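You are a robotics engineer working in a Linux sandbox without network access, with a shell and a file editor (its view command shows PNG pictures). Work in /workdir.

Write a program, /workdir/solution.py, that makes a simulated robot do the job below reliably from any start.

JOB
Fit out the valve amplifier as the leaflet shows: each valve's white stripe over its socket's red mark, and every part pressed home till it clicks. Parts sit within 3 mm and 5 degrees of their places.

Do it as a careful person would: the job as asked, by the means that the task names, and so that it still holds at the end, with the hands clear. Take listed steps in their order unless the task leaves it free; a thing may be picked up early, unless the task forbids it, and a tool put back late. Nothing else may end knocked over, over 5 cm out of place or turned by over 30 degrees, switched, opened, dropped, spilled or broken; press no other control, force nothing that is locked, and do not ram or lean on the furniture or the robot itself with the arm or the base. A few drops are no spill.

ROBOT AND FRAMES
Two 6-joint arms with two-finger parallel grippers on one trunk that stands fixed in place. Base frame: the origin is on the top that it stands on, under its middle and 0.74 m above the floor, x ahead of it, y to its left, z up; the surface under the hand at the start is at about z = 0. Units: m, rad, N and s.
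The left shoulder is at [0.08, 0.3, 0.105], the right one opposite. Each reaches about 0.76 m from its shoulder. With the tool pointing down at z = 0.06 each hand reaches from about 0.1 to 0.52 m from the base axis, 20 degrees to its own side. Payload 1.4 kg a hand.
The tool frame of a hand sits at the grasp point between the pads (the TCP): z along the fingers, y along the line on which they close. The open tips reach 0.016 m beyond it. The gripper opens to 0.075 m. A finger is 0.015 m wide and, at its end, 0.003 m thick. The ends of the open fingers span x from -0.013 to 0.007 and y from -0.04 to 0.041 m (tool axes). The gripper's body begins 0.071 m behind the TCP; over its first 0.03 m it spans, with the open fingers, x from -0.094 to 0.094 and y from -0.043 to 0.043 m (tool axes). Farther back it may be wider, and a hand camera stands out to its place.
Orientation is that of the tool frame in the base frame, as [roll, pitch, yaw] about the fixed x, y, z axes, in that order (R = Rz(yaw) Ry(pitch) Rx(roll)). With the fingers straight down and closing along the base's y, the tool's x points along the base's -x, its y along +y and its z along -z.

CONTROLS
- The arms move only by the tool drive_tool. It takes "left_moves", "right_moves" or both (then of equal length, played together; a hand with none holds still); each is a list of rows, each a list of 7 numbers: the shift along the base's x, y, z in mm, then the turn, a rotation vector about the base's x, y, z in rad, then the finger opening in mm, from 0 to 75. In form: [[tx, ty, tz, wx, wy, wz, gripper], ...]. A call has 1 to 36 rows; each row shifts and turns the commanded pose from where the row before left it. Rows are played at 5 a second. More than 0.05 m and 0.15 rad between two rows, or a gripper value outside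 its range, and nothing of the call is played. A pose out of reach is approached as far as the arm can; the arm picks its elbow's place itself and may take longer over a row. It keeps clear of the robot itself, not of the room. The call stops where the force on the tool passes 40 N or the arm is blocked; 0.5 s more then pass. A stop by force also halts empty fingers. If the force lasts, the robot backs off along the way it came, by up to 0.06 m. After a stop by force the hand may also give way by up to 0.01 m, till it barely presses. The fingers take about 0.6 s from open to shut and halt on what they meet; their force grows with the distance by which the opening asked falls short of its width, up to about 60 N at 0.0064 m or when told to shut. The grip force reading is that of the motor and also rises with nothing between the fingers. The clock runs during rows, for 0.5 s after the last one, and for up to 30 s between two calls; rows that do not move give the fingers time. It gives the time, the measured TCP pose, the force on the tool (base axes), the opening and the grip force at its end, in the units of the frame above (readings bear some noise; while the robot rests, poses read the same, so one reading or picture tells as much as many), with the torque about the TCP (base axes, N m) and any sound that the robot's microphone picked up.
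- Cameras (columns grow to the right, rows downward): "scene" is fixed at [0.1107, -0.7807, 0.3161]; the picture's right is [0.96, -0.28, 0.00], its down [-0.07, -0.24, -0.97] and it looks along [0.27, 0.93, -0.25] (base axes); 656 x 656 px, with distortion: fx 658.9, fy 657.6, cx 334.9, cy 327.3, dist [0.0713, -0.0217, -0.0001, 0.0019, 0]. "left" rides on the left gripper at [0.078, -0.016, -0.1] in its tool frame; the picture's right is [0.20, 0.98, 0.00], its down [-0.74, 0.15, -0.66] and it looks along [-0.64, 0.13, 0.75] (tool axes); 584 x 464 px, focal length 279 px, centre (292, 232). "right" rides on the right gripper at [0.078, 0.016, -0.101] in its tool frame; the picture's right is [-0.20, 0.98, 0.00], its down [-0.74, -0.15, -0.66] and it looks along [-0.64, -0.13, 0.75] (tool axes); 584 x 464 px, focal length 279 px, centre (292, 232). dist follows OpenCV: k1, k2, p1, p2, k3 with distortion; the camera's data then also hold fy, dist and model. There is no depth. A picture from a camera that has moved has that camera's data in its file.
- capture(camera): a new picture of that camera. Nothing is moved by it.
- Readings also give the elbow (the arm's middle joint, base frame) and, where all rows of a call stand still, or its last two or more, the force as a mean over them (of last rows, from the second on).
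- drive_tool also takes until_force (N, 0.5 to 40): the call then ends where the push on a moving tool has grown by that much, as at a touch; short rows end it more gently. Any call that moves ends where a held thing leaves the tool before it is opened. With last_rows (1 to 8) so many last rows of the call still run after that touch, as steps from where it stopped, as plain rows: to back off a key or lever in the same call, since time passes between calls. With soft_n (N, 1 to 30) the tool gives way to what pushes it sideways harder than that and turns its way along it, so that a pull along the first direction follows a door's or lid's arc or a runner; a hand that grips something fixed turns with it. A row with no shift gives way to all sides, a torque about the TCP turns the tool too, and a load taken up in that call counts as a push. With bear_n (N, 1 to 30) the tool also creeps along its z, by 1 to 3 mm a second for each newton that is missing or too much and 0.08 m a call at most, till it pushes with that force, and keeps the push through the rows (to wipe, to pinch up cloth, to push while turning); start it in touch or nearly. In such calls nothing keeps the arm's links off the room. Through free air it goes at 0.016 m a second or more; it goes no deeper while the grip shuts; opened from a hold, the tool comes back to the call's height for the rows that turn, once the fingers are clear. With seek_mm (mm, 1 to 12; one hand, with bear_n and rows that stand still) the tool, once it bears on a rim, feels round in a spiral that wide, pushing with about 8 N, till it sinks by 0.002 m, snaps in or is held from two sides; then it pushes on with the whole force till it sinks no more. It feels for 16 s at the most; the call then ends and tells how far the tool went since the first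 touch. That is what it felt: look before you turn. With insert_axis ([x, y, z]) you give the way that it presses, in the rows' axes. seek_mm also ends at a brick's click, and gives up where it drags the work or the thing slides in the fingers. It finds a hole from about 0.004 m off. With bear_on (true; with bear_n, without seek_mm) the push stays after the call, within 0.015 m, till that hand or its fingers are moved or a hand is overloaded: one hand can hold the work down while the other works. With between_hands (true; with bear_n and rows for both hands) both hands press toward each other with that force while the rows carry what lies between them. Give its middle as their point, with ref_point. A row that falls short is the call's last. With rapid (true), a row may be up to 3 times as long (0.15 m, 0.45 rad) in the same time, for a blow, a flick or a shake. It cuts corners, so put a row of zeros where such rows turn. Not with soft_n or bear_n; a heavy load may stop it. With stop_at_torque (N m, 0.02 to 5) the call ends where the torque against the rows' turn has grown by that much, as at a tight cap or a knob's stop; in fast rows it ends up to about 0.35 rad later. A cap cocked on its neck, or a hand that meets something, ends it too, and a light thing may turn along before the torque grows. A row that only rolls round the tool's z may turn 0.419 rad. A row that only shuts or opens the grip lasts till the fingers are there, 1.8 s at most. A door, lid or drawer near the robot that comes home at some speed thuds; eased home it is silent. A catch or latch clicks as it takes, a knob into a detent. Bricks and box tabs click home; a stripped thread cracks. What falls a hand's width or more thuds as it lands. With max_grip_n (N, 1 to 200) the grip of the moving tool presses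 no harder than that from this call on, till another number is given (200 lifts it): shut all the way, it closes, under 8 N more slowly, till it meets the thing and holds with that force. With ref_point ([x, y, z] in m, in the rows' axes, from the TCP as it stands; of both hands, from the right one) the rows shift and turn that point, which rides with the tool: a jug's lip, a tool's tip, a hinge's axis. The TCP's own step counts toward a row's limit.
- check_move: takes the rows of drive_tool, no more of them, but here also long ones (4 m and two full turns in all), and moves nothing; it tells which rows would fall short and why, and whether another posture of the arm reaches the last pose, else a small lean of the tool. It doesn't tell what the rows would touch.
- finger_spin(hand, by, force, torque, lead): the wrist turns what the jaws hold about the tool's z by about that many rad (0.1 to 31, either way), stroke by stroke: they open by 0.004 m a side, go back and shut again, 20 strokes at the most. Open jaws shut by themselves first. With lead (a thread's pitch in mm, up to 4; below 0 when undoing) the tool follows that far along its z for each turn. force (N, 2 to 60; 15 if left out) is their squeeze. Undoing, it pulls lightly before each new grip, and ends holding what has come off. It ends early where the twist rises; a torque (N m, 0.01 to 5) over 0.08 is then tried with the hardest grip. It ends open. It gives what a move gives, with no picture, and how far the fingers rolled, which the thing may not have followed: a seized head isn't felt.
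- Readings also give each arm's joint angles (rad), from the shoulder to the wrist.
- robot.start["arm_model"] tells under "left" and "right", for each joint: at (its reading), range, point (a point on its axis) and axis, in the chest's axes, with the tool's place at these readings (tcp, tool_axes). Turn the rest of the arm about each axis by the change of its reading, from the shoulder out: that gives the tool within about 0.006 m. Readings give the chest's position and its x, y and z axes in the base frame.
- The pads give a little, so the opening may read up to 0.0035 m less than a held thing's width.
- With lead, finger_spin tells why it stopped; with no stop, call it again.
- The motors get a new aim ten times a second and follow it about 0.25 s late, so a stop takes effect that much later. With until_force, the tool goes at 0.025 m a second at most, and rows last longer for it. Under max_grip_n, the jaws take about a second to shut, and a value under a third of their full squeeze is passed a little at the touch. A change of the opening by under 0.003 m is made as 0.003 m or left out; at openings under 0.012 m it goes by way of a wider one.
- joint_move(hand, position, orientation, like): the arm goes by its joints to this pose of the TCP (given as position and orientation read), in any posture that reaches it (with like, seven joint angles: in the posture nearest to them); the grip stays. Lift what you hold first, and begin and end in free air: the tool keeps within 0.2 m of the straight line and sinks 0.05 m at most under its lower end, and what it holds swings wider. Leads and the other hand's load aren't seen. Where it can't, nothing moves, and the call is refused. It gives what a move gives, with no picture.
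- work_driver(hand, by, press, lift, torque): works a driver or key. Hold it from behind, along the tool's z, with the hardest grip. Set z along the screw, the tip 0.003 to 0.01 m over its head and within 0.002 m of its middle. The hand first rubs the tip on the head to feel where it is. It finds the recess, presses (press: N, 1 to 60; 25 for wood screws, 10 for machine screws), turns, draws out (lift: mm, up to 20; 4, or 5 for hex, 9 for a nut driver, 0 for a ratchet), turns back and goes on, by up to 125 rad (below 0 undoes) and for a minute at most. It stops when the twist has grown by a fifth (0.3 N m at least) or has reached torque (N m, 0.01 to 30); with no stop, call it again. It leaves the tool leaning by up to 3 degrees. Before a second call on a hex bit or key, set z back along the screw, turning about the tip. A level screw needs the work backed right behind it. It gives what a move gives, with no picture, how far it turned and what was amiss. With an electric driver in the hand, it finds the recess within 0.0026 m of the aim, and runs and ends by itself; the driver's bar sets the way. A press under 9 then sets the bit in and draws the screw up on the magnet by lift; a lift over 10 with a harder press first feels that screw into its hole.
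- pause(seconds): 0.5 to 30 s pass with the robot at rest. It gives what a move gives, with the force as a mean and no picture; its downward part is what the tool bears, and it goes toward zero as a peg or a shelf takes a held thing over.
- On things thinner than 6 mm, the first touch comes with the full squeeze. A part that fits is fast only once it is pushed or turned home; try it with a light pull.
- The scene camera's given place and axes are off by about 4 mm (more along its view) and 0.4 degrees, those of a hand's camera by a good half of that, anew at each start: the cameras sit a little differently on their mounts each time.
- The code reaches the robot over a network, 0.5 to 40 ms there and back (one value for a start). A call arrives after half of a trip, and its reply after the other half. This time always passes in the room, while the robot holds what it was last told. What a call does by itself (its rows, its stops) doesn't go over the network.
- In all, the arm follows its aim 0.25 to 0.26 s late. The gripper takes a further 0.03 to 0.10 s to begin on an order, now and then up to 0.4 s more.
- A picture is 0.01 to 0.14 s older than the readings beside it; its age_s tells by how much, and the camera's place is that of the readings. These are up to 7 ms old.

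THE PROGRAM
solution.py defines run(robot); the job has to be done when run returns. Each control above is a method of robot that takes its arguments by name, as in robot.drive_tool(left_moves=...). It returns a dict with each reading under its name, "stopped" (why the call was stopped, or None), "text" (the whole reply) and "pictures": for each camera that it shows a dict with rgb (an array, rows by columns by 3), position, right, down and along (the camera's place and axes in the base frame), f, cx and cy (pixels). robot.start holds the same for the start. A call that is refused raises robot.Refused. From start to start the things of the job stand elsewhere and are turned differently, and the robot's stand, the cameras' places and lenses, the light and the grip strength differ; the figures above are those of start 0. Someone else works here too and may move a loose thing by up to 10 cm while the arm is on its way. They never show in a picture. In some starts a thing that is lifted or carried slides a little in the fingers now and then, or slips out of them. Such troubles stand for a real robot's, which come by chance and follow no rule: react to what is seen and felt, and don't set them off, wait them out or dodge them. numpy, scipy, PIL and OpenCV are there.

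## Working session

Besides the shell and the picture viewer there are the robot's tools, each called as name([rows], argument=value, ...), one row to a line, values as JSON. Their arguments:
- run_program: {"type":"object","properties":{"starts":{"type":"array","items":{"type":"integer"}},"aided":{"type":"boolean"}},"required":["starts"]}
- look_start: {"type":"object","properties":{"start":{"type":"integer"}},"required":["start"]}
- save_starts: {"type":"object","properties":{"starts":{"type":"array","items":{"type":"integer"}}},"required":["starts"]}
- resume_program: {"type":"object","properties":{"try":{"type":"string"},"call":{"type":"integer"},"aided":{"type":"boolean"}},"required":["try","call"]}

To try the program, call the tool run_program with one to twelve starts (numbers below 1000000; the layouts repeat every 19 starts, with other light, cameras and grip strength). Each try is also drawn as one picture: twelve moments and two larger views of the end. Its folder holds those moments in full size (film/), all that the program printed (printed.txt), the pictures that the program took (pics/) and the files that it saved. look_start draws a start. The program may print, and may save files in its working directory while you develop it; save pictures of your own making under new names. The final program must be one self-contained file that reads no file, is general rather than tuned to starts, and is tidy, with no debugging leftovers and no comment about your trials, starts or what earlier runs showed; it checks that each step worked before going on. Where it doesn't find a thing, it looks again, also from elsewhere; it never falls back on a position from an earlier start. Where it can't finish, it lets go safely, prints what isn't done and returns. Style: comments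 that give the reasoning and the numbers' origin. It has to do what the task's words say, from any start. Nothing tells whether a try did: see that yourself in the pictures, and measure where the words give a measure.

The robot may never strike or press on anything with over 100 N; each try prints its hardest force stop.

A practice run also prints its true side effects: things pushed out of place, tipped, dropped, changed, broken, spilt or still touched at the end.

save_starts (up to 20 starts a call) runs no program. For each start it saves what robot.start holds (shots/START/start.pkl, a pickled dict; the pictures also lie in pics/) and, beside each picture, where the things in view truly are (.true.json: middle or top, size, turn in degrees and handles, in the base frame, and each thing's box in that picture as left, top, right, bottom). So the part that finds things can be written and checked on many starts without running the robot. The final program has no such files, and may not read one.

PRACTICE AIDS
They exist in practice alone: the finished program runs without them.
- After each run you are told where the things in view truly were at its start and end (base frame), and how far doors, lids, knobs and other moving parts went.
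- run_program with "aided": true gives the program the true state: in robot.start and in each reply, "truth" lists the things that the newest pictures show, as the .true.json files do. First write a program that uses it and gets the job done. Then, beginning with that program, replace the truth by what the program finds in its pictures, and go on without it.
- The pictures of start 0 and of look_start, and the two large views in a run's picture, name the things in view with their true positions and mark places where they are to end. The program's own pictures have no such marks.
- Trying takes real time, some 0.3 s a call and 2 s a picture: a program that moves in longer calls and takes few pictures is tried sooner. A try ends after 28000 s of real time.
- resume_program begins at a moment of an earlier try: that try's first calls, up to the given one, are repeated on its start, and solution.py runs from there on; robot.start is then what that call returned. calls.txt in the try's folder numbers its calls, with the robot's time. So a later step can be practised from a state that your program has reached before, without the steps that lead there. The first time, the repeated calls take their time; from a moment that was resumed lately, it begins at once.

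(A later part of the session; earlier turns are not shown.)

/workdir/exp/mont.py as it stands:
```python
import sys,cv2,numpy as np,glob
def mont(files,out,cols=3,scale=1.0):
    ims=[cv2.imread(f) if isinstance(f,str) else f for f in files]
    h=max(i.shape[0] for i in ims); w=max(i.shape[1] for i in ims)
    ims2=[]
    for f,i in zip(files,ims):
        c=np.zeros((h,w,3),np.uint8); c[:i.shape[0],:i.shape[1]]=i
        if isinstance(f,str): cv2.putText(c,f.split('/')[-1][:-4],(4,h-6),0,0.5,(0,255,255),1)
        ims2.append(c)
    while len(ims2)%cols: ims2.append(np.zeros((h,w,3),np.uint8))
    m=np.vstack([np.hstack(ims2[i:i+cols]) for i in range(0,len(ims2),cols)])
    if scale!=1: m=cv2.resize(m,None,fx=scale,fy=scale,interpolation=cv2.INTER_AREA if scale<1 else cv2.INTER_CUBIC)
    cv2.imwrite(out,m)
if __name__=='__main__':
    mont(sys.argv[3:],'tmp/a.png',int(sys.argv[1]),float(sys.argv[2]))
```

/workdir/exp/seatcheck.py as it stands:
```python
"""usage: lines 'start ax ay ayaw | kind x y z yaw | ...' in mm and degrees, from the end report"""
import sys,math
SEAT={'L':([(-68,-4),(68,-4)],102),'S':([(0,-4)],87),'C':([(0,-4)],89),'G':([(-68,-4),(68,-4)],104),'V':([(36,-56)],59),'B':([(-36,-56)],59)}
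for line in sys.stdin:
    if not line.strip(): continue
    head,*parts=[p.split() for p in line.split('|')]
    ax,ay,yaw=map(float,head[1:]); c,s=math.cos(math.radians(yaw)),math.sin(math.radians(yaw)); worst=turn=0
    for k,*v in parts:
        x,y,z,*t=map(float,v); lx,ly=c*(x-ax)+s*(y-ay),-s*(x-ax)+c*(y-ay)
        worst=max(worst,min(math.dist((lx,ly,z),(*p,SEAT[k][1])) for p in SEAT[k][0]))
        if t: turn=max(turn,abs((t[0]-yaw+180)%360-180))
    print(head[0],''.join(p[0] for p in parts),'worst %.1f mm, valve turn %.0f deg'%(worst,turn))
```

View /workdir/tmp/a.png

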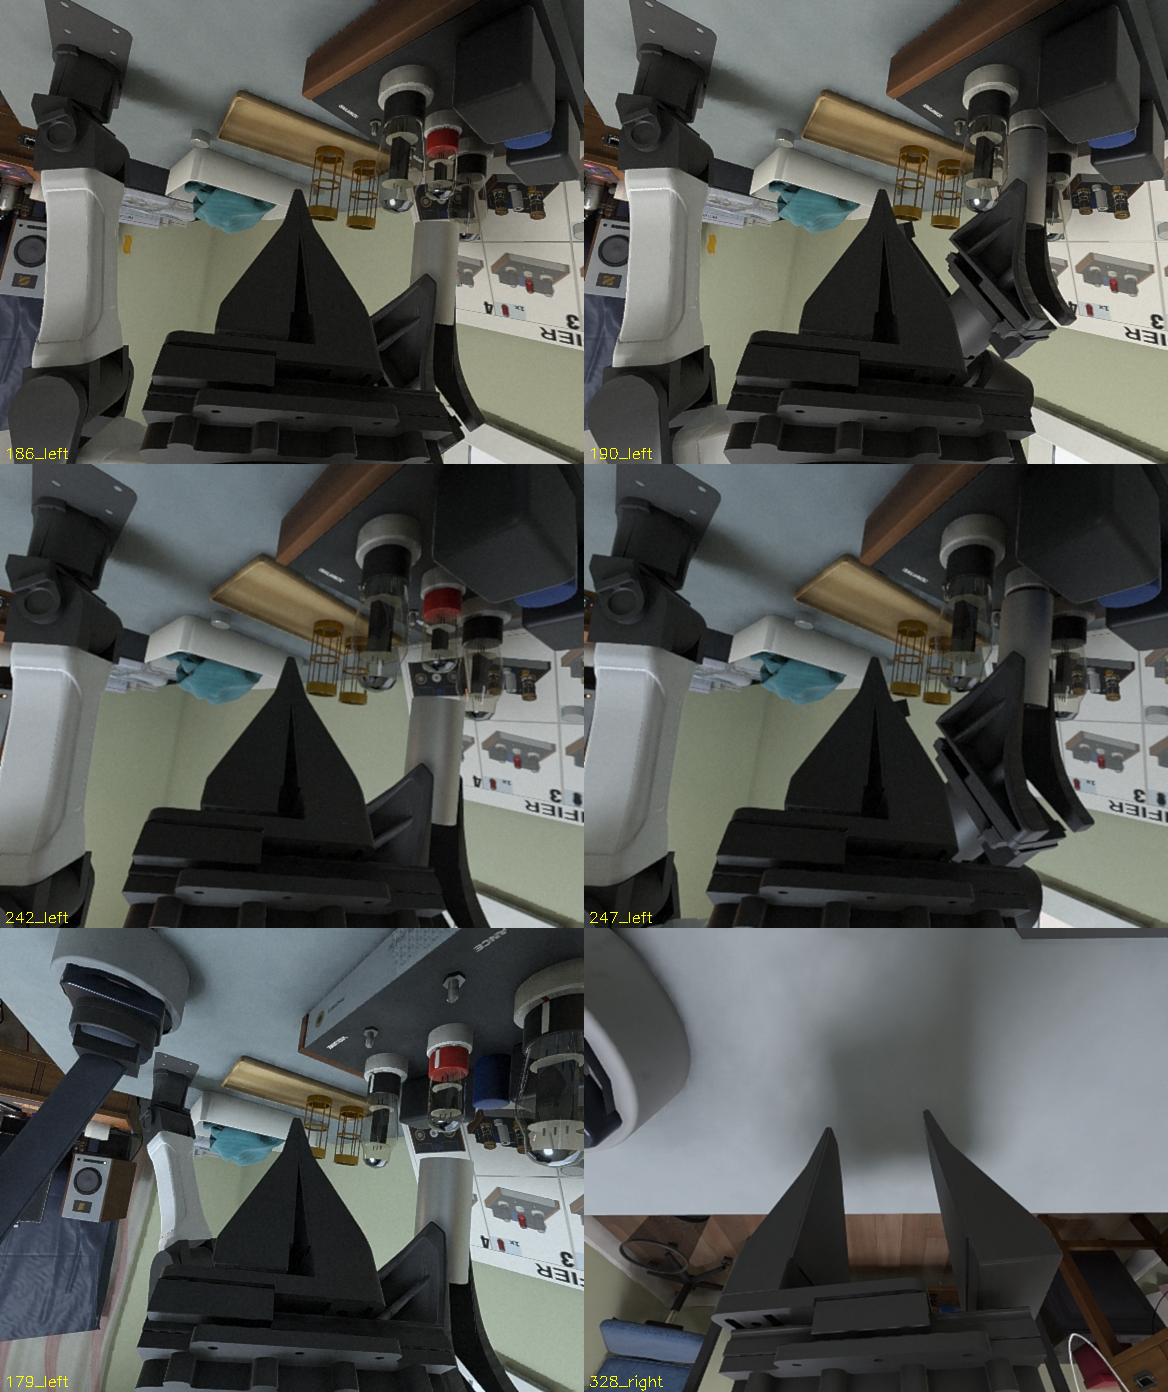

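run_program(starts=[3024,3025,3026,3027,3028,3029])

```text
start 3024: the program ran to its end; ended at 870 s after 430 calls; force stops 0; side effects: none; picture: runs/058_start3024/film.png
truly, at the start (base frame, m): valve amplifier middle [0.391, 0.152, 0.048], turned 80.0 degrees; large valve middle [0.454, 0.404, 0.059], turned -89.0 degrees; large valve middle [0.384, 0.403, 0.059], turned -89.0 degrees; small valve middle [0.314, 0.401, 0.044], turned -89.0 degrees; shield can middle [0.308, -0.174, 0.047], turned -92.0 degrees; valve guard middle [0.463, -0.179, 0.062], turned -92.0 degrees; valve guard middle [0.383, -0.176, 0.062], turned -92.0 degrees; volume knob middle [0.237, -0.204, 0.014], turned -82.0 degrees; balance knob middle [0.239, 0.399, 0.014], turned -89.0 degrees; teal t-shirt middle [0.369, -0.432, 0.05], its own corners (two of the hem, then the upper outer ends) [[0.326, -0.53, 0.006], [0.345, -0.498, 0.005], [0.409, -0.528, 0.035], [0.394, -0.528, 0.008]], the middle of its top edge [0.391, -0.373, 0.083], 12% lying open; washing basket middle [0.375, -0.428, 0.035], turned 180.0 degrees; guard tray middle [0.353, -0.175, 0.007], turned -92.0 degrees; valve tray middle [0.349, 0.402, 0.01], turned -89.0 degrees; drive tray middle [0.445, 0.48, -0.228], turned -90.0 degrees
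truly, at the end (base frame, m): valve amplifier middle [0.391, 0.152, 0.048], turned 80.0 degrees; large valve middle [0.407, 0.219, 0.102], turned 80.0 degrees; large valve middle [0.384, 0.084, 0.102], turned 80.0 degrees; small valve middle [0.395, 0.151, 0.087], turned 80.0 degrees; shield can middle [0.395, 0.152, 0.089], turned -61.0 degrees; valve guard middle [0.407, 0.219, 0.104], turned -114.0 degrees; valve guard middle [0.384, 0.085, 0.104], turned -73.0 degrees; volume knob middle [0.453, 0.178, 0.059], turned 68.0 degrees; teal t-shirt middle [0.369, -0.432, 0.05], its own corners (two of the hem, then the upper outer ends) [[0.326, -0.53, 0.006], [0.345, -0.498, 0.005], [0.409, -0.528, 0.035], [0.394, -0.528, 0.008]], the middle of its top edge [0.391, -0.373, 0.083], 12% lying open; washing basket middle [0.375, -0.428, 0.035], turned 180.0 degrees; valve tray middle [0.349, 0.402, 0.01], turned -89.0 degrees; guard tray middle [0.353, -0.175, 0.007], turned -92.0 degrees
All parts have clicked home.

start 3025: the program ran to its end; ended at 728 s after 350 calls; force stops 0; side effects: none; picture: runs/058_start3025/film.png
truly, at the start (base frame, m): valve amplifier middle [0.347, 0.035, 0.048], turned -180.0 degrees; large valve middle [0.47, 0.318, 0.059], turned -89.0 degrees; large valve middle [0.4, 0.317, 0.059], turned -89.0 degrees; small valve middle [0.33, 0.316, 0.044], turned -89.0 degrees; shield can middle [0.318, -0.218, 0.047], turned -88.0 degrees; valve guard middle [0.473, -0.213, 0.062], turned -88.0 degrees; valve guard middle [0.393, -0.215, 0.062], turned -88.0 degrees; volume knob middle [0.231, -0.33, 0.01], turned -170.0 degrees; balance knob middle [0.255, 0.315, 0.014], turned -89.0 degrees; valve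 tray middle [0.365, 0.316, 0.01], turned -89.0 degrees; guard tray middle [0.363, -0.216, 0.007], turned -88.0 degrees; teal t-shirt middle [0.369, -0.532, 0.05], its own corners (two of the hem, then the upper outer ends) [[0.326, -0.63, 0.006], [0.345, -0.598, 0.005], [0.409, -0.628, 0.035], [0.394, -0.628, 0.008]], the middle of its top edge [0.391, -0.473, 0.083], 12% lying open; washing basket middle [0.375, -0.528, 0.035], turned 180.0 degrees; amplifier leaflet middle [0.63, 0.025, 0.133], turned -91.0 degrees
truly, at the end (base frame, m): valve amplifier middle [0.347, 0.035, 0.048], turned -180.0 degrees; large valve middle [0.278, 0.038, 0.102], turned -180.0 degrees; large valve middle [0.414, 0.039, 0.102], turned -180.0 degrees; small valve middle [0.347, 0.039, 0.087], turned -180.0 degrees; shield can middle [0.346, 0.039, 0.089], turned 3.0 degrees; valve guard middle [0.278, 0.038, 0.104], turned -67.0 degrees; valve guard middle [0.414, 0.039, 0.104], turned -57.0 degrees; volume knob middle [0.31, 0.09, 0.059], turned -178.0 degrees; balance knob middle [0.382, 0.091, 0.059], turned -9.0 degrees; teal t-shirt middle [0.369, -0.532, 0.05], its own corners (two of the hem, then the upper outer ends) [[0.326, -0.63, 0.006], [0.345, -0.598, 0.005], [0.409, -0.628, 0.035], [0.394, -0.628, 0.008]], the middle of its top edge [0.391, -0.473, 0.083], 12% lying open; valve tray middle [0.364, 0.316, 0.01], turned -89.0 degrees; washing basket middle [0.375, -0.528, 0.035], turned 180.0 degrees; guard tray middle [0.363, -0.216, 0.007], turned -88.0 degrees
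All parts have clicked home.

start 3026: the program ran to its end; ended at 909 s after 413 calls; force stops 0; side effects: none; picture: runs/058_start3026/film.png
truly, at the start (base frame, m): valve amplifier middle [0.328, 0.073, 0.048], turned -179.0 degrees; large valve middle [0.463, 0.275, 0.059], turned -84.0 degrees; large valve middle [0.393, 0.268, 0.059], turned -84.0 degrees; small valve middle [0.324, 0.26, 0.044], turned -84.0 degrees; shield can middle [0.329, -0.287, 0.047], turned -90.0 degrees; valve guard middle [0.484, -0.287, 0.062], turned -90.0 degrees; valve guard middle [0.404, -0.287, 0.062], turned -90.0 degrees; volume knob middle [0.161, -0.301, 0.01], turned 9.0 degrees; balance knob middle [0.249, 0.252, 0.014], turned -84.0 degrees; valve tray middle [0.358, 0.264, 0.01], turned -84.0 degrees; guard tray middle [0.374, -0.287, 0.007], turned -90.0 degrees; teal t-shirt middle [0.369, -0.532, 0.05], its own corners (two of the hem, then the upper outer ends) [[0.326, -0.63, 0.006], [0.345, -0.598, 0.005], [0.409, -0.628, 0.035], [0.394, -0.628, 0.008]], the middle of its top edge [0.391, -0.473, 0.083], 12% lying open; washing basket middle [0.375, -0.528, 0.035], turned 180.0 degrees; amplifier leaflet middle [0.631, 0.014, 0.133], turned -90.0 degrees
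truly, at the end (base frame, m): valve amplifier middle [0.328, 0.073, 0.048], turned -179.0 degrees; large valve middle [0.26, 0.075, 0.102], turned -179.0 degrees; large valve middle [0.396, 0.078, 0.102], turned -179.0 degrees; small valve middle [0.328, 0.077, 0.087], turned -179.0 degrees; shield can middle [0.328, 0.077, 0.089], turned 2.0 degrees; valve guard middle [0.26, 0.075, 0.104], turned -8.0 degrees; valve guard middle [0.396, 0.078, 0.104], turned -58.0 degrees; volume knob middle [0.291, 0.128, 0.059], turned 91.0 degrees; balance knob middle [0.363, 0.129, 0.059], turned -1.0 degrees; teal t-shirt middle [0.369, -0.532, 0.05], its own corners (two of the hem, then the upper outer ends) [[0.326, -0.63, 0.006], [0.345, -0.598, 0.005], [0.409, -0.628, 0.035], [0.394, -0.628, 0.008]], the middle of its top edge [0.391, -0.473, 0.083], 12% lying open; washing basket middle [0.375, -0.528, 0.035], turned 180.0 degrees; valve tray middle [0.358, 0.264, 0.01], turned -84.0 degrees; guard tray middle [0.374, -0.287, 0.007], turned -90.0 degrees
All parts have clicked home.

start 3027: the program ran to its end; ended at 647 s after 316 calls; force stops 0; side effects: none; picture: runs/058_start3027/film.png
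truly, at the start (base frame, m): valve amplifier middle [0.375, 0.122, 0.048], turned -119.0 degrees; large valve middle [0.459, 0.371, 0.059], turned -93.0 degrees; large valve middle [0.389, 0.375, 0.059], turned -93.0 degrees; small valve middle [0.319, 0.379, 0.044], turned -93.0 degrees; shield can middle [0.325, -0.145, 0.047], turned -90.0 degrees; valve guard middle [0.48, -0.145, 0.062], turned -90.0 degrees; valve guard middle [0.4, -0.145, 0.062], turned -90.0 degrees; volume knob middle [0.116, -0.16, 0.01], turned -113.0 degrees; balance knob middle [0.244, 0.383, 0.014], turned -93.0 degrees; valve tray middle [0.354, 0.377, 0.01], turned -93.0 degrees; teal t-shirt middle [0.369, -0.432, 0.05], its own corners (two of the hem, then the upper outer ends) [[0.326, -0.53, 0.006], [0.345, -0.498, 0.005], [0.409, -0.528, 0.035], [0.394, -0.528, 0.008]], the middle of its top edge [0.391, -0.373, 0.083], 12% lying open; washing basket middle [0.375, -0.428, 0.035], turned 180.0 degrees; guard tray middle [0.37, -0.145, 0.007], turned -90.0 degrees; amplifier leaflet middle [0.622, 0.159, 0.133], turned -90.0 degrees
truly, at the end (base frame, m): valve amplifier middle [0.375, 0.122, 0.048], turned -119.0 degrees; large valve middle [0.339, 0.064, 0.102], turned -119.0 degrees; large valve middle [0.405, 0.184, 0.102], turned -119.0 degrees; small valve middle [0.372, 0.124, 0.087], turned -119.0 degrees; shield can middle [0.372, 0.124, 0.089], turned -93.0 degrees; valve guard middle [0.339, 0.064, 0.104], turned 1.0 degrees; valve guard middle [0.405, 0.183, 0.104], turned -13.0 degrees; volume knob middle [0.309, 0.117, 0.059], turned -2.0 degrees; balance knob middle [0.344, 0.18, 0.059], turned 38.0 degrees; teal t-shirt middle [0.369, -0.432, 0.05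], its own corners (two of the hem, then the upper outer ends) [[0.326, -0.53, 0.006], [0.345, -0.498, 0.005], [0.409, -0.528, 0.035], [0.394, -0.528, 0.008]], the middle of its top edge [0.391, -0.373, 0.083], 12% lying open; valve tray middle [0.354, 0.377, 0.01], turned -93.0 degrees; washing basket middle [0.375, -0.428, 0.035], turned 180.0 degrees; guard tray middle [0.37, -0.145, 0.007], turned -90.0 degrees
All parts have clicked home.

start 3028: the program ran to its end; ended at 660 s after 318 calls; force stops 0; side effects: none; picture: runs/058_start3028/film.png
truly, at the start (base frame, m): valve amplifier middle [0.32, 0.173, 0.048], turned -102.0 degrees; large valve middle [0.467, 0.398, 0.059], turned -90.0 degrees; large valve middle [0.397, 0.398, 0.059], turned -90.0 degrees; small valve middle [0.327, 0.398, 0.044], turned -90.0 degrees; shield can middle [0.325, -0.145, 0.047], turned -90.0 degrees; valve guard middle [0.48, -0.145, 0.062], turned -90.0 degrees; valve guard middle [0.4, -0.145, 0.062], turned -90.0 degrees; volume knob middle [0.129, -0.158, 0.01], turned 112.0 degrees; balance knob middle [0.252, 0.399, 0.014], turned -90.0 degrees; teal t-shirt middle [0.369, -0.432, 0.05], its own corners (two of the hem, then the upper outer ends) [[0.326, -0.53, 0.006], [0.345, -0.498, 0.005], [0.409, -0.528, 0.035], [0.394, -0.528, 0.008]], the middle of its top edge [0.391, -0.373, 0.083], 12% lying open; washing basket middle [0.375, -0.428, 0.035], turned 180.0 degrees; guard tray middle [0.37, -0.145, 0.007], turned -90.0 degrees; valve tray middle [0.362, 0.398, 0.01], turned -90.0 degrees
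truly, at the end (base frame, m): valve amplifier middle [0.32, 0.173, 0.048], turned -102.0 degrees; large valve middle [0.302, 0.108, 0.102], turned -102.0 degrees; large valve middle [0.331, 0.241, 0.102], turned -102.0 degrees; small valve middle [0.317, 0.174, 0.087], turned -102.0 degrees; shield can middle [0.316, 0.174, 0.089], turned -74.0 degrees; valve guard middle [0.302, 0.108, 0.104], turned -12.0 degrees; valve guard middle [0.331, 0.241, 0.104], turned -5.0 degrees; volume knob middle [0.258, 0.15, 0.059], turned -80.0 degrees; balance knob middle [0.273, 0.221, 0.059], turned 126.0 degrees; teal t-shirt middle [0.369, -0.432, 0.05], its own corners (two of the hem, then the upper outer ends) [[0.326, -0.53, 0.006], [0.345, -0.498, 0.005], [0.409, -0.528, 0.035], [0.394, -0.528, 0.008]], the middle of its top edge [0.391, -0.373, 0.083], 12% lying open; washing basket middle [0.375, -0.428, 0.035], turned 180.0 degrees; valve tray middle [0.362, 0.398, 0.01], turned -90.0 degrees; guard tray middle [0.37, -0.145, 0.007], turned -90.0 degrees
All parts have clicked home.

start 3029: the program ran to its end; ended at 784 s after 361 calls; force stops 0; side effects: none; picture: runs/058_start3029/film.png
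truly, at the start (base frame, m): valve amplifier middle [0.317, 0.012, 0.048], turned -164.0 degrees; large valve middle [0.461, 0.268, 0.059], turned -83.0 degrees; large valve middle [0.391, 0.259, 0.059], turned -83.0 degrees; small valve middle [0.322, 0.251, 0.044], turned -83.0 degrees; shield can middle [0.31, -0.261, 0.047], turned -83.0 degrees; valve guard middle [0.464, -0.243, 0.062], turned -83.0 degrees; valve guard middle [0.384, -0.252, 0.062], turned -84.0 degrees; volume knob middle [0.226, -0.357, 0.01], turned 5.0 degrees; balance knob middle [0.247, 0.242, 0.014], turned -83.0 degrees; guard tray middle [0.355, -0.256, 0.007], turned -83.0 degrees; valve tray middle [0.356, 0.255, 0.01], turned -83.0 degrees; teal t-shirt middle [0.369, -0.532, 0.05], its own corners (two of the hem, then the upper outer ends) [[0.326, -0.63, 0.006], [0.345, -0.598, 0.005], [0.409, -0.628, 0.035], [0.394, -0.628, 0.008]], the middle of its top edge [0.391, -0.473, 0.083], 12% lying open; washing basket middle [0.375, -0.528, 0.035], turned 180.0 degrees; amplifier leaflet middle [0.629, 0.035, 0.133], turned -90.0 degrees
truly, at the end (base frame, m): valve amplifier middle [0.317, 0.012, 0.048], turned -164.0 degrees; large valve middle [0.25, -0.002, 0.102], turned -164.0 degrees; shield can middle [0.315, 0.016, 0.089], turned -86.0 degrees; valve guard middle [0.25, -0.002, 0.104], turned 26.0 degrees; valve guard middle [0.381, 0.035, 0.104], turned -34.0 degrees; volume knob middle [0.267, 0.056, 0.059], turned 112.0 degrees; balance knob middle [0.336, 0.076, 0.059], turned -21.0 degrees; teal t-shirt middle [0.369, -0.532, 0.05], its own corners (two of the hem, then the upper outer ends) [[0.326, -0.63, 0.006], [0.345, -0.598, 0.005], [0.409, -0.628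, 0.035], [0.394, -0.628, 0.008]], the middle of its top edge [0.391, -0.473, 0.083], 12% lying open; washing basket middle [0.375, -0.528, 0.035], turned 180.0 degrees; valve tray middle [0.356, 0.255, 0.01], turned -83.0 degrees; guard tray middle [0.355, -0.256, 0.007], turned -83.0 degrees
Looking again, since the silver knob is not where it was.
All parts have clicked home.
```

```bash
cd /workdir && python3 exp/seatcheck.py <<'E'
3024 391 152 80|L 407 219 102 80|L 384 84 102 80|S 395 151 87 80|C 395 152 89|G 407 219 104|G 384 85 104|V 453 178 59
3025 347 35 -180|L 278 38 102 -180|L 414 39 102 -180|S 347 39 87 -180|C 346 39 89|G 278 38 104|G 414 39 104|V 310 90 59|B 382 91 59
3026 328 73 -179|L 260 75 102 -179|L 396 78 102 -179|S 328 77 87 -179|C 328 77 89|G 260 75 104|G 396 78 104|V 291 128 59|B 363 129 59
3027 375 122 -119|L 339 64 102 -119|L 405 184 102 -119|S 372 124 87 -119|C 372 124 89|G 339 64 104|G 405 183 104|V 309 117 59|B 344 180 59
3028 320 173 -102|L 302 108 102 -102|L 331 241 102 -102|S 317 174 87 -102|C 316 174 89|G 302 108 104|G 331 241 104|V 258 150 59|B 273 221 59
3029 317 12 -164|L 250 -2 102 -164|C 315 16 89|G 250 -2 104|G 381 35 104|V 267 56 59|B 336 76 59
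E
for s in 3024 3029; do ls runs/058_start$s/pics/*.png | xargs -n1 basename | sed 's/.png//;s/_left/l/;s/_right/r/' | tr '\n' ' '; echo; done
python3 exp/mont.py 2 1.0 $(ls runs/058_start3024/pics/*.png | tail -4)
```

```text
3024 LLSCGGV worst 1.1 mm, valve turn 0 deg
3025 LLSCGGVB worst 1.4 mm, valve turn 0 deg
3026 LLSCGGVB worst 0.8 mm, valve turn 0 deg
3027 LLSCGGVB worst 0.8 mm, valve turn 0 deg
3028 LLSCGGVB worst 1.2 mm, valve turn 0 deg
3029 LCGGVB worst 1.0 mm, valve turn 0 deg
000l 000r 000_scene 005l 008r 010l 013l 017r 019r 022r 028l 032l 037r 041l 044l 047l 051r 054r 057r 061l 065r 069l 071l 074l 077l 082l 090l 091r 098l 099r 116l 120l 124l 143l 146l 149l 156l 160l 161r 166l 167r 183l 187l 192l 198l 199r 203l 204r 219l 224l 233l 237l 238r 242l 243r 256l 259l 266l 270l 271r 276l 277r 292l 296l 300l 304l 305r 312l 313r 332l 339l 343l 346l 347r 354l 355r 368l 369r 384l 385r 404l 407r 410r 413r 417r 421r 433r 438l 443l 450l 454l 455r 462l 463r 
000l 000r 000_scene 005l 007r 010l 013l 017r 019r 022r 026l 029l 033r 037l 040l 044r 047r 051l 055r 059l 062l 065l 070l 075l 076r 084l 085r 103l 108l 112l 117l 118r 122l 123r 139l 142l 149l 155l 156r 164l 165r 179r 182r 186r 191r 192l 198r 199l 215r 218r 222r 226r 227l 235r 236l 251r 254r 259r 264r 265l 269r 270l 287l 290l 298l 303l 304r 307l 308r 320r 323l 327r 330r 335r 338r 348r 354l 358l 361r 365l 369r 372r 376r 379r 380l 388r 389l 
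```

View /workdir/tmp/a.png

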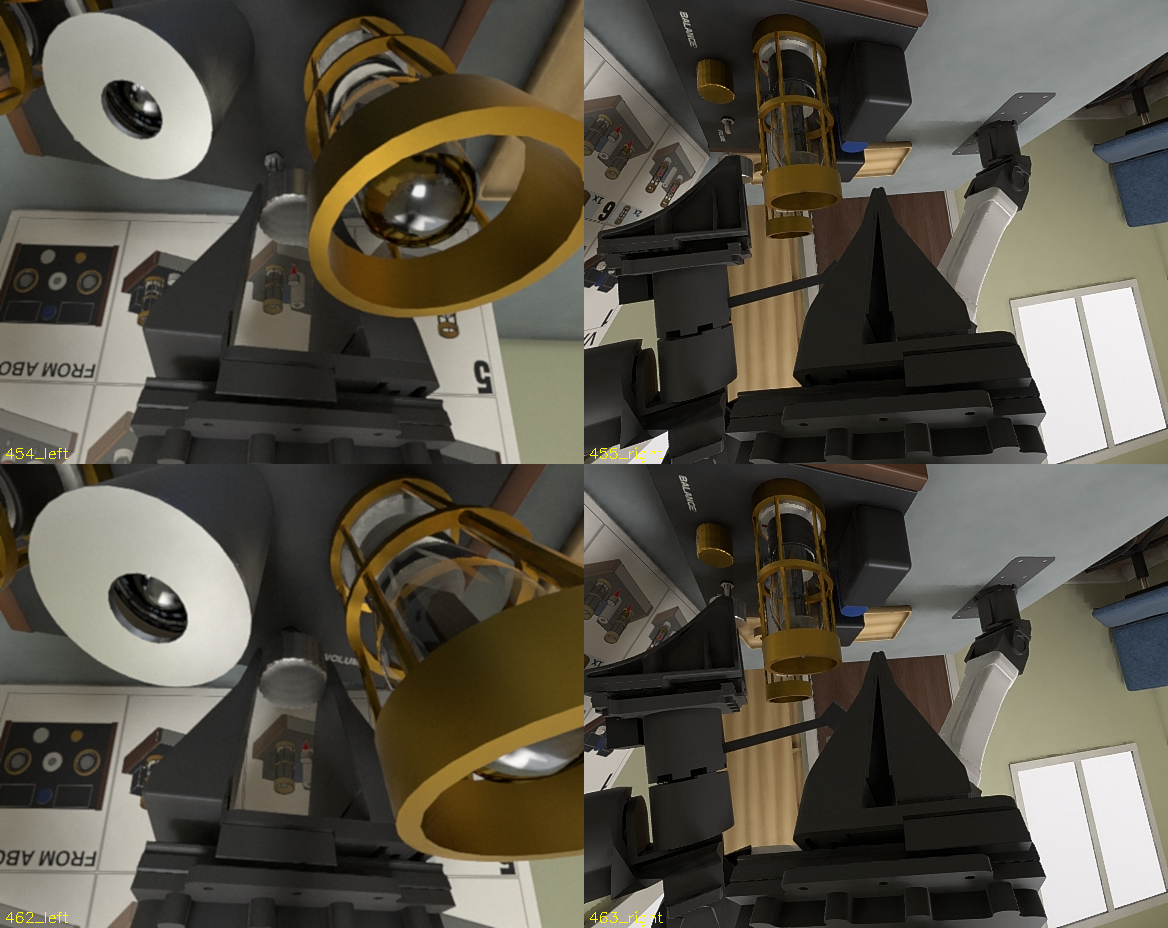

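```bash
cd /workdir && python3 exp/mont.py 2 0.9 runs/058_start3029/pics/{192_left,320_right,365_left,372_right}.png
```

```text
(no output)
```

View /workdir/tmp/a.png

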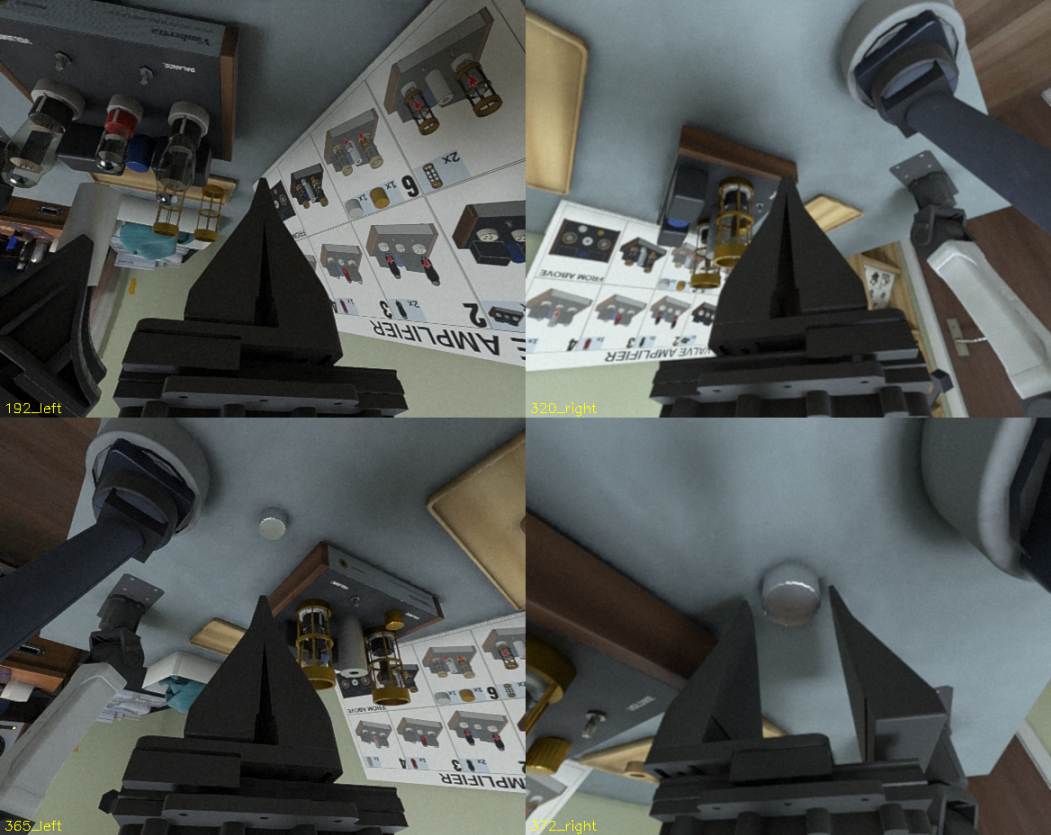

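```bash
cd /workdir && python3 exp/mont.py 2 0.8 runs/058_start3029/pics/{338_right,348_right,354_left,358_left}.png
```

```text
(no output)
```

View /workdir/tmp/a.png

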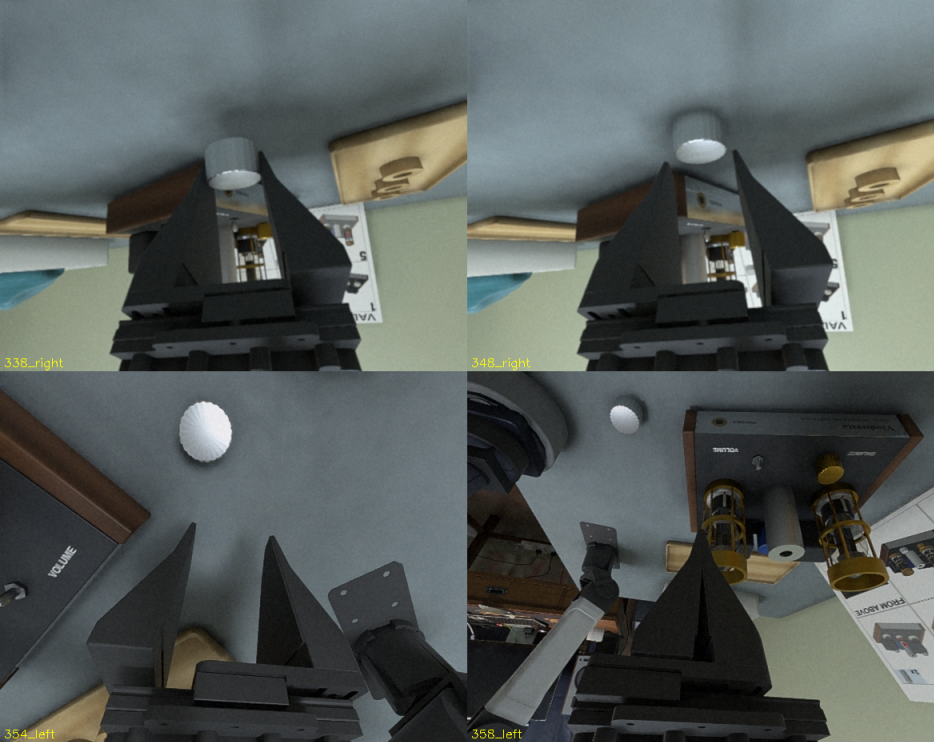

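run_program(starts=[3030,3031,3032,3033,3034,3035])

```text
start 3030: the program ran to its end; ended at 910 s after 408 calls; force stops 0; side effects: none; picture: runs/059_start3030/film.png
truly, at the start (base frame, m): valve amplifier middle [0.374, 0.005, 0.048], turned 8.0 degrees; large valve middle [0.452, 0.305, 0.059], turned -94.0 degrees; large valve middle [0.382, 0.309, 0.059], turned -94.0 degrees; small valve middle [0.312, 0.314, 0.044], turned -94.0 degrees; shield can middle [0.316, -0.25, 0.047], turned -85.0 degrees; valve guard middle [0.471, -0.237, 0.062], turned -85.0 degrees; valve guard middle [0.388, -0.244, 0.062], turned -91.0 degrees; volume knob middle [0.251, -0.255, 0.014], turned -85.0 degrees; balance knob middle [0.237, 0.318, 0.014], turned -94.0 degrees; valve tray middle [0.347, 0.312, 0.01], turned -94.0 degrees; guard tray middle [0.361, -0.246, 0.007], turned -85.0 degrees; teal t-shirt middle [0.369, -0.532, 0.05], its own corners (two of the hem, then the upper outer ends) [[0.326, -0.63, 0.006], [0.345, -0.598, 0.005], [0.409, -0.628, 0.035], [0.394, -0.628, 0.008]], the middle of its top edge [0.391, -0.473, 0.083], 12% lying open; washing basket middle [0.375, -0.528, 0.035], turned 180.0 degrees; amplifier leaflet middle [0.625, 0.03, 0.133], turned -90.0 degrees
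truly, at the end (base frame, m): valve amplifier middle [0.374, 0.005, 0.048], turned 8.0 degrees; large valve middle [0.441, 0.011, 0.102], turned 8.0 degrees; large valve middle [0.307, -0.009, 0.102], turned 8.0 degrees; shield can middle [0.374, 0.001, 0.089], turned 14.0 degrees; valve guard middle [0.441, 0.011, 0.104], turned -24.0 degrees; valve guard middle [0.307, -0.009, 0.104], turned -61.0 degrees; volume knob middle [0.418, -0.046, 0.059], turned -156.0 degrees; balance knob middle [0.346, -0.056, 0.059], turned -84.0 degrees; teal t-shirt middle [0.369, -0.532, 0.05], its own corners (two of the hem, then the upper outer ends) [[0.326, -0.63, 0.006], [0.345, -0.598, 0.005], [0.409, -0.628, 0.035], [0.394, -0.628, 0.008]], the middle of its top edge [0.391, -0.473, 0.083], 12% lying open; valve tray middle [0.347, 0.311, 0.01], turned -93.0 degrees; washing basket middle [0.375, -0.528, 0.035], turned 180.0 degrees; guard tray middle [0.361, -0.246, 0.007], turned -85.0 degrees
Looking again, since the brass knob is not where it was.
All parts have clicked home.

start 3031: the program ran to its end; ended at 654 s after 320 calls; force stops 0; side effects: none; picture: runs/059_start3031/film.png
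truly, at the start (base frame, m): valve amplifier middle [0.325, 0.083, 0.048], turned -45.0 degrees; large valve middle [0.446, 0.391, 0.059], turned -81.0 degrees; large valve middle [0.376, 0.38, 0.059], turned -81.0 degrees; small valve middle [0.307, 0.369, 0.044], turned -81.0 degrees; shield can middle [0.325, -0.145, 0.047], turned -90.0 degrees; valve guard middle [0.48, -0.145, 0.062], turned -90.0 degrees; valve guard middle [0.4, -0.145, 0.062], turned -90.0 degrees; balance knob middle [0.233, 0.356, 0.014], turned -81.0 degrees; valve tray middle [0.342, 0.374, 0.01], turned -81.0 degrees; teal t-shirt middle [0.369, -0.432, 0.05], its own corners (two of the hem, then the upper outer ends) [[0.326, -0.53, 0.006], [0.345, -0.498, 0.005], [0.409, -0.528, 0.035], [0.394, -0.528, 0.008]], the middle of its top edge [0.391, -0.373, 0.083], 12% lying open; washing basket middle [0.375, -0.428, 0.035], turned 180.0 degrees; guard tray middle [0.37, -0.145, 0.007], turned -90.0 degrees; amplifier leaflet middle [0.625, 0.13, 0.133], turned -90.0 degrees
truly, at the end (base frame, m): valve amplifier middle [0.325, 0.083, 0.048], turned -45.0 degrees; large valve middle [0.37, 0.032, 0.102], turned -45.0 degrees; large valve middle [0.274, 0.128, 0.102], turned -45.0 degrees; small valve middle [0.322, 0.08, 0.087], turned -45.0 degrees; shield can middle [0.322, 0.08, 0.089], turned -45.0 degrees; valve guard middle [0.37, 0.032, 0.104], turned -44.0 degrees; valve guard middle [0.274, 0.128, 0.104], turned -25.0 degrees; volume knob middle [0.31, 0.018, 0.059], turned 107.0 degrees; balance knob middle [0.26, 0.069, 0.059], turned 114.0 degrees; teal t-shirt middle [0.369, -0.432, 0.05], its own corners (two of the hem, then the upper outer ends) [[0.326,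 -0.53, 0.006], [0.345, -0.498, 0.005], [0.409, -0.528, 0.035], [0.394, -0.528, 0.008]], the middle of its top edge [0.391, -0.373, 0.083], 12% lying open; washing basket middle [0.375, -0.428, 0.035], turned 180.0 degrees; valve tray middle [0.342, 0.374, 0.01], turned -81.0 degrees; guard tray middle [0.37, -0.145, 0.007], turned -90.0 degrees
All parts have clicked home.

start 3032: the program ran to its end; ended at 673 s after 300 calls; force stops 0; side effects: none; picture: runs/059_start3032/film.png
truly, at the start (base frame, m): valve amplifier middle [0.284, -0.011, 0.048], turned -130.0 degrees; large valve middle [0.445, 0.267, 0.059], turned -93.0 degrees; large valve middle [0.375, 0.27, 0.059], turned -93.0 degrees; small valve middle [0.305, 0.274, 0.044], turned -93.0 degrees; shield can middle [0.325, -0.287, 0.047], turned -85.0 degrees; valve guard middle [0.48, -0.275, 0.062], turned -85.0 degrees; valve guard middle [0.4, -0.281, 0.062], turned -85.0 degrees; volume knob middle [0.263, -0.32, 0.014], turned -51.0 degrees; balance knob middle [0.23, 0.278, 0.014], turned -93.0 degrees; valve tray middle [0.34, 0.272, 0.01], turned -93.0 degrees; guard tray middle [0.37, -0.284, 0.007], turned -85.0 degrees; teal t-shirt middle [0.369, -0.532, 0.05], its own corners (two of the hem, then the upper outer ends) [[0.326, -0.63, 0.006], [0.345, -0.598, 0.005], [0.409, -0.628, 0.035], [0.394, -0.628, 0.008]], the middle of its top edge [0.391, -0.473, 0.083], 12% lying open; washing basket middle [0.375, -0.528, 0.035], turned 180.0 degrees; amplifier leaflet middle [0.608, 0.026, 0.133], turned -90.0 degrees
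truly, at the end (base frame, m): valve amplifier middle [0.284, -0.011, 0.048], turned -130.0 degrees; large valve middle [0.237, -0.06, 0.102], turned -130.0 degrees; large valve middle [0.325, 0.044, 0.102], turned -130.0 degrees; shield can middle [0.281, -0.008, 0.089], turned -24.0 degrees; valve guard middle [0.237, -0.06, 0.104], turned -63.0 degrees; valve guard middle [0.325, 0.044, 0.104], turned -2.0 degrees; volume knob middle [0.218, -0.002, 0.059], turned 59.0 degrees; balance knob middle [0.265, 0.053, 0.059], turned 97.0 degrees; teal t-shirt middle [0.369, -0.532, 0.05], its own corners (two of the hem, then the upper outer ends) [[0.326, -0.63, 0.006], [0.345, -0.598, 0.005], [0.409, -0.628, 0.035], [0.394, -0.628, 0.008]], the middle of its top edge [0.391, -0.473, 0.083], 12% lying open; valve tray middle [0.34, 0.272, 0.01], turned -93.0 degrees; washing basket middle [0.375, -0.528, 0.035], turned 180.0 degrees; guard tray middle [0.37, -0.284, 0.007], turned -85.0 degrees
All parts have clicked home.

start 3033: the program ran to its end; ended at 700 s after 331 calls; force stops 0; side effects: none; picture: runs/059_start3033/film.png
truly, at the start (base frame, m): valve amplifier middle [0.281, 0.202, 0.048], turned 178.0 degrees; large valve middle [0.457, 0.385, 0.059], turned -92.0 degrees; large valve middle [0.387, 0.387, 0.059], turned -92.0 degrees; small valve middle [0.317, 0.389, 0.044], turned -92.0 degrees; shield can middle [0.371, -0.181, 0.047], turned -90.0 degrees; valve guard middle [0.526, -0.181, 0.062], turned -90.0 degrees; valve guard middle [0.446, -0.181, 0.062], turned -90.0 degrees; volume knob middle [0.117, -0.145, 0.01], turned -79.0 degrees; balance knob middle [0.242, 0.392, 0.014], turned -92.0 degrees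; teal t-shirt middle [0.369, -0.432, 0.05], its own corners (two of the hem, then the upper outer ends) [[0.326, -0.53, 0.006], [0.345, -0.498, 0.005], [0.409, -0.528, 0.035], [0.394, -0.528, 0.008]], the middle of its top edge [0.391, -0.373, 0.083], 12% lying open; guard tray middle [0.416, -0.181, 0.007], turned -90.0 degrees; washing basket middle [0.375, -0.428, 0.035], turned 180.0 degrees; valve tray middle [0.352, 0.388, 0.01], turned -92.0 degrees
truly, at the end (base frame, m): valve amplifier middle [0.281, 0.202, 0.048], turned 178.0 degrees; large valve middle [0.213, 0.208, 0.102], turned 178.0 degrees; large valve middle [0.349, 0.203, 0.102], turned 178.0 degrees; small valve middle [0.281, 0.206, 0.087], turned 178.0 degrees; shield can middle [0.281, 0.206, 0.089], turned -1.0 degrees; valve guard middle [0.213, 0.208, 0.104], turned -21.0 degrees; valve guard middle [0.349, 0.204, 0.104], turned -9.0 degrees; volume knob middle [0.247, 0.259, 0.059], turned -24.0 degrees; balance knob middle [0.319, 0.257, 0.059], turned -14.0 degrees; teal t-shirt middle [0.369, -0.432, 0.05], its own corners (two of the hem, then the upper outer ends) [[0.326, -0.53, 0.006], [0.345, -0.498, 0.005], [0.409, -0.528, 0.035], [0.394, -0.528, 0.008]], the middle of its top edge [0.391, -0.373, 0.083], 12% lying open; washing basket middle [0.375, -0.428, 0.035], turned 180.0 degrees; valve tray middle [0.352, 0.388, 0.01], turned -92.0 degrees; guard tray middle [0.416, -0.181, 0.007], turned -90.0 degrees; amplifier leaflet middle [0.629, 0.206, 0.133], turned -91.0 degrees
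All parts have clicked home.

start 3034: the program ran to its end; ended at 741 s after 359 calls; force stops 1, the hardest at 40 N; side effects: none; picture: runs/059_start3034/film.png
truly, at the start (base frame, m): valve amplifier middle [0.275, -0.009, 0.048], turned -150.0 degrees; large valve middle [0.45, 0.217, 0.059], turned -99.0 degrees; large valve middle [0.381, 0.227, 0.059], turned -99.0 degrees; small valve middle [0.311, 0.238, 0.044], turned -99.0 degrees; shield can middle [0.322, -0.319, 0.047], turned -88.0 degrees; valve guard middle [0.477, -0.313, 0.062], turned -88.0 degrees; valve guard middle [0.397, -0.316, 0.062], turned -88.0 degrees; volume knob middle [0.244, -0.346, 0.014], turned 97.0 degrees; valve tray middle [0.346, 0.232, 0.01], turned -99.0 degrees; guard tray middle [0.367, -0.317, 0.007], turned -88.0 degrees; amplifier leaflet middle [0.625, -0.02, 0.133], turned -90.0 degrees; teal t-shirt middle [0.369, -0.582, 0.05], its own corners (two of the hem, then the upper outer ends) [[0.326, -0.68, 0.006], [0.345, -0.648, 0.005], [0.409, -0.678, 0.035], [0.394, -0.678, 0.008]], the middle of its top edge [0.391, -0.523, 0.083], 12% lying open; washing basket middle [0.375, -0.578, 0.035], turned 180.0 degrees
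truly, at the end (base frame, m): valve amplifier middle [0.275, -0.009, 0.048], turned -150.0 degrees; large valve middle [0.213, -0.039, 0.102], turned -150.0 degrees; large valve middle [0.332, 0.028, 0.102], turned -150.0 degrees; shield can middle [0.273, -0.006, 0.089], turned -48.0 degrees; valve guard middle [0.213, -0.039, 0.104], turned 13.0 degrees; valve guard middle [0.332, 0.028, 0.104], turned 12.0 degrees; volume knob middle [0.216, 0.022, 0.059], turned -133.0 degrees; balance knob middle [0.278, 0.057, 0.059], turned -139.0 degrees; guard tray middle [0.367, -0.317, 0.007], turned -88.0 degrees; teal t-shirt middle [0.369, -0.582, 0.05], its own corners (two of the hem, then the upper outer ends) [[0.326, -0.68, 0.006], [0.345, -0.648, 0.005], [0.409, -0.678, 0.035], [0.394, -0.678, 0.008]], the middle of its top edge [0.391, -0.523, 0.083], 12% lying open; valve tray middle [0.346, 0.233, 0.01], turned -99.0 degrees; washing basket middle [0.375, -0.578, 0.035], turned 180.0 degrees
All parts have clicked home.

start 3035: the program ran to its end; ended at 840 s after 390 calls; force stops 0; side effects: none; picture: runs/059_start3035/film.png
truly, at the start (base frame, m): valve amplifier middle [0.31, 0.006, 0.048], turned 71.0 degrees; large valve middle [0.459, 0.29, 0.059], turned -95.0 degrees; large valve middle [0.39, 0.296, 0.059], turned -95.0 degrees; small valve middle [0.32, 0.302, 0.044], turned -95.0 degrees; shield can middle [0.353, -0.275, 0.047], turned -91.0 degrees; valve guard middle [0.508, -0.279, 0.062], turned -91.0 degrees; valve guard middle [0.428, -0.277, 0.062], turned -91.0 degrees; volume knob middle [0.196, -0.292, 0.01], turned 128.0 degrees; balance knob middle [0.245, 0.308, 0.014], turned -95.0 degrees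; valve tray middle [0.355, 0.299, 0.01], turned -95.0 degrees; guard tray middle [0.398, -0.276, 0.007], turned -91.0 degrees; teal t-shirt middle [0.369, -0.532, 0.05], its own corners (two of the hem, then the upper outer ends) [[0.326, -0.63, 0.006], [0.345, -0.598, 0.005], [0.409, -0.628, 0.035], [0.394, -0.628, 0.008]], the middle of its top edge [0.391, -0.473, 0.083], 12% lying open; washing basket middle [0.375, -0.528, 0.035], turned 180.0 degrees; amplifier leaflet middle [0.627, 0.05, 0.133], turned -89.0 degrees
truly, at the end (base frame, m): valve amplifier middle [0.31, 0.006, 0.048], turned 71.0 degrees; large valve middle [0.336, 0.069, 0.102], turned 71.0 degrees; large valve middle [0.291, -0.06, 0.102], turned 71.0 degrees; small valve middle [0.313, 0.004, 0.087], turned 71.0 degrees; shield can middle [0.313, 0.004, 0.089], turned -30.0 degrees; valve guard middle [0.336, 0.069, 0.104], turned -70.0 degrees; valve guard middle [0.291, -0.06, 0.104], turned -91.0 degrees; volume knob middle [0.374, 0.021, 0.059], turned -11.0 degrees; balance knob middle [0.351, -0.047, 0.059], turned 45.0 degrees; teal t-shirt middle [0.369, -0.532, 0.05], its own corners (two of the hem, then the upper outer ends) [[0.326, -0.63, 0.006], [0.345, -0.598, 0.005], [0.409, -0.628, 0.035], [0.394, -0.628, 0.008]], the middle of its top edge [0.391, -0.473, 0.083], 12% lying open; valve tray middle [0.354, 0.299, 0.01], turned -95.0 degrees; washing basket middle [0.375, -0.528, 0.035], turned 180.0 degrees; guard tray middle [0.398, -0.276, 0.007], turned -91.0 degrees
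All parts have clicked home.
```

```bash
cd /workdir && python3 exp/seatcheck.py <<'E'
3030 374 5 8|L 441 11 102 8|L 307 -9 102 8|C 374 1 89|G 441 11 104|G 307 -9 104|V 418 -46 59|B 346 -56 59
3031 325 83 -45|L 370 32 102 -45|L 274 128 102 -45|S 322 80 87 -45|C 322 80 89|G 370 32 104|G 274 128 104|V 310 18 59|B 260 69 59
3032 284 -11 -130|L 237 -60 102 -130|L 325 44 102 -130|C 281 -8 89|G 237 -60 104|G 325 44 104|V 218 -2 59|B 265 53 59
3033 281 202 178|L 213 208 102 178|L 349 203 102 178|S 281 206 87 178|C 281 206 89|G 213 208 104|G 349 204 104|V 247 259 59|B 319 257 59
3034 275 -9 -150|L 213 -39 102 -150|L 332 28 102 -150|C 273 -6 89|G 213 -39 104|G 332 28 104|V 216 22 59|B 278 57 59
3035 310 6 71|L 336 69 102 71|L 291 -60 102 71|S 313 4 87 71|C 313 4 89|G 336 69 104|G 291 -60 104|V 374 21 59|B 351 -47 59
E
grep -v "s drive_tool$\|s capture$" runs/059_start3034/calls.txt | head; for s in 3030 3032 3034; do ls runs/059_start$s/pics/*.png | xargs -n1 basename | sed 's/.png//;s/_left/l/;s/_right/r/' | tr '\n' ' '; echo; done
```

```text
3030 LLCGGVB worst 1.0 mm, valve turn 0 deg
3031 LLSCGGVB worst 0.9 mm, valve turn 0 deg
3032 LLCGGVB worst 0.9 mm, valve turn 0 deg
3033 LLSCGGVB worst 0.6 mm, valve turn 0 deg
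3034 LLCGGVB worst 1.2 mm, valve turn 0 deg
3035 LLSCGGVB worst 1.0 mm, valve turn 0 deg
000l 000r 000_scene 005l 007r 010l 013l 017r 019r 023l 026l 030r 034l 038r 041r 045l 049r 053l 056l 059l 067l 072l 073r 076l 077r 094l 098l 104l 109l 110r 114l 115r 136l 139l 144l 149l 150r 155l 156r 171r 174r 178r 183r 184l 190r 191l 207r 211r 215r 219r 220l 228r 229l 244r 247r 251r 255r 256l 264r 265l 287l 292r 295l 297l 301r 304l 306l 309r 313l 316r 319l 322r 325r 328l 330l 333l 336r 340l 343l 348l 351l 362l 367r 372r 379r 384r 385l 392r 393l 408r 414r 422r 425r 426l 434r 435l 
000l 000r 000_scene 005l 007r 010l 013l 017r 019r 022r 024r 028l 031l 035r 038r 042l 044l 048r 052l 055l 058l 062l 067l 068r 071l 072r 088l 091l 098l 104l 105r 109l 110r 126l 129l 134l 138l 139r 145l 146r 164r 168r 172r 176r 177l 183r 184l 198r 201r 205r 211r 212l 219r 220l 237r 241r 245r 249r 250l 256r 257l 272l 275l 281l 286l 287r 291l 292r 306r 309r 313r 317r 318l 321r 322l 
000l 000r 000_scene 005l 007r 010l 013l 017r 019r 022r 026l 030r 034l 038r 042l 046r 050l 053l 058l 063l 064r 071l 072r 090l 093l 098l 103l 104r 111l 112r 128l 131l 139l 143l 144r 147l 148r 164r 167r 171r 177r 178l 183r 184l 204r 208r 212r 216r 217l 225r 226l 241r 244r 253r 257r 258l 266r 267l 281r 284r 290l 295l 303l 305l 319l 324r 327r 331r 336r 337l 342r 343l 362r 365r 370r 377r 378l 381r 382l 
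```

```bash
cd /workdir && python3 exp/mont.py 2 0.9 runs/059_start3030/pics/184_left.png runs/059_start3032/pics/177_left.png runs/059_start3034/pics/178_left.png runs/059_start3030/pics/287_left.png
```

```text
(no output)
```

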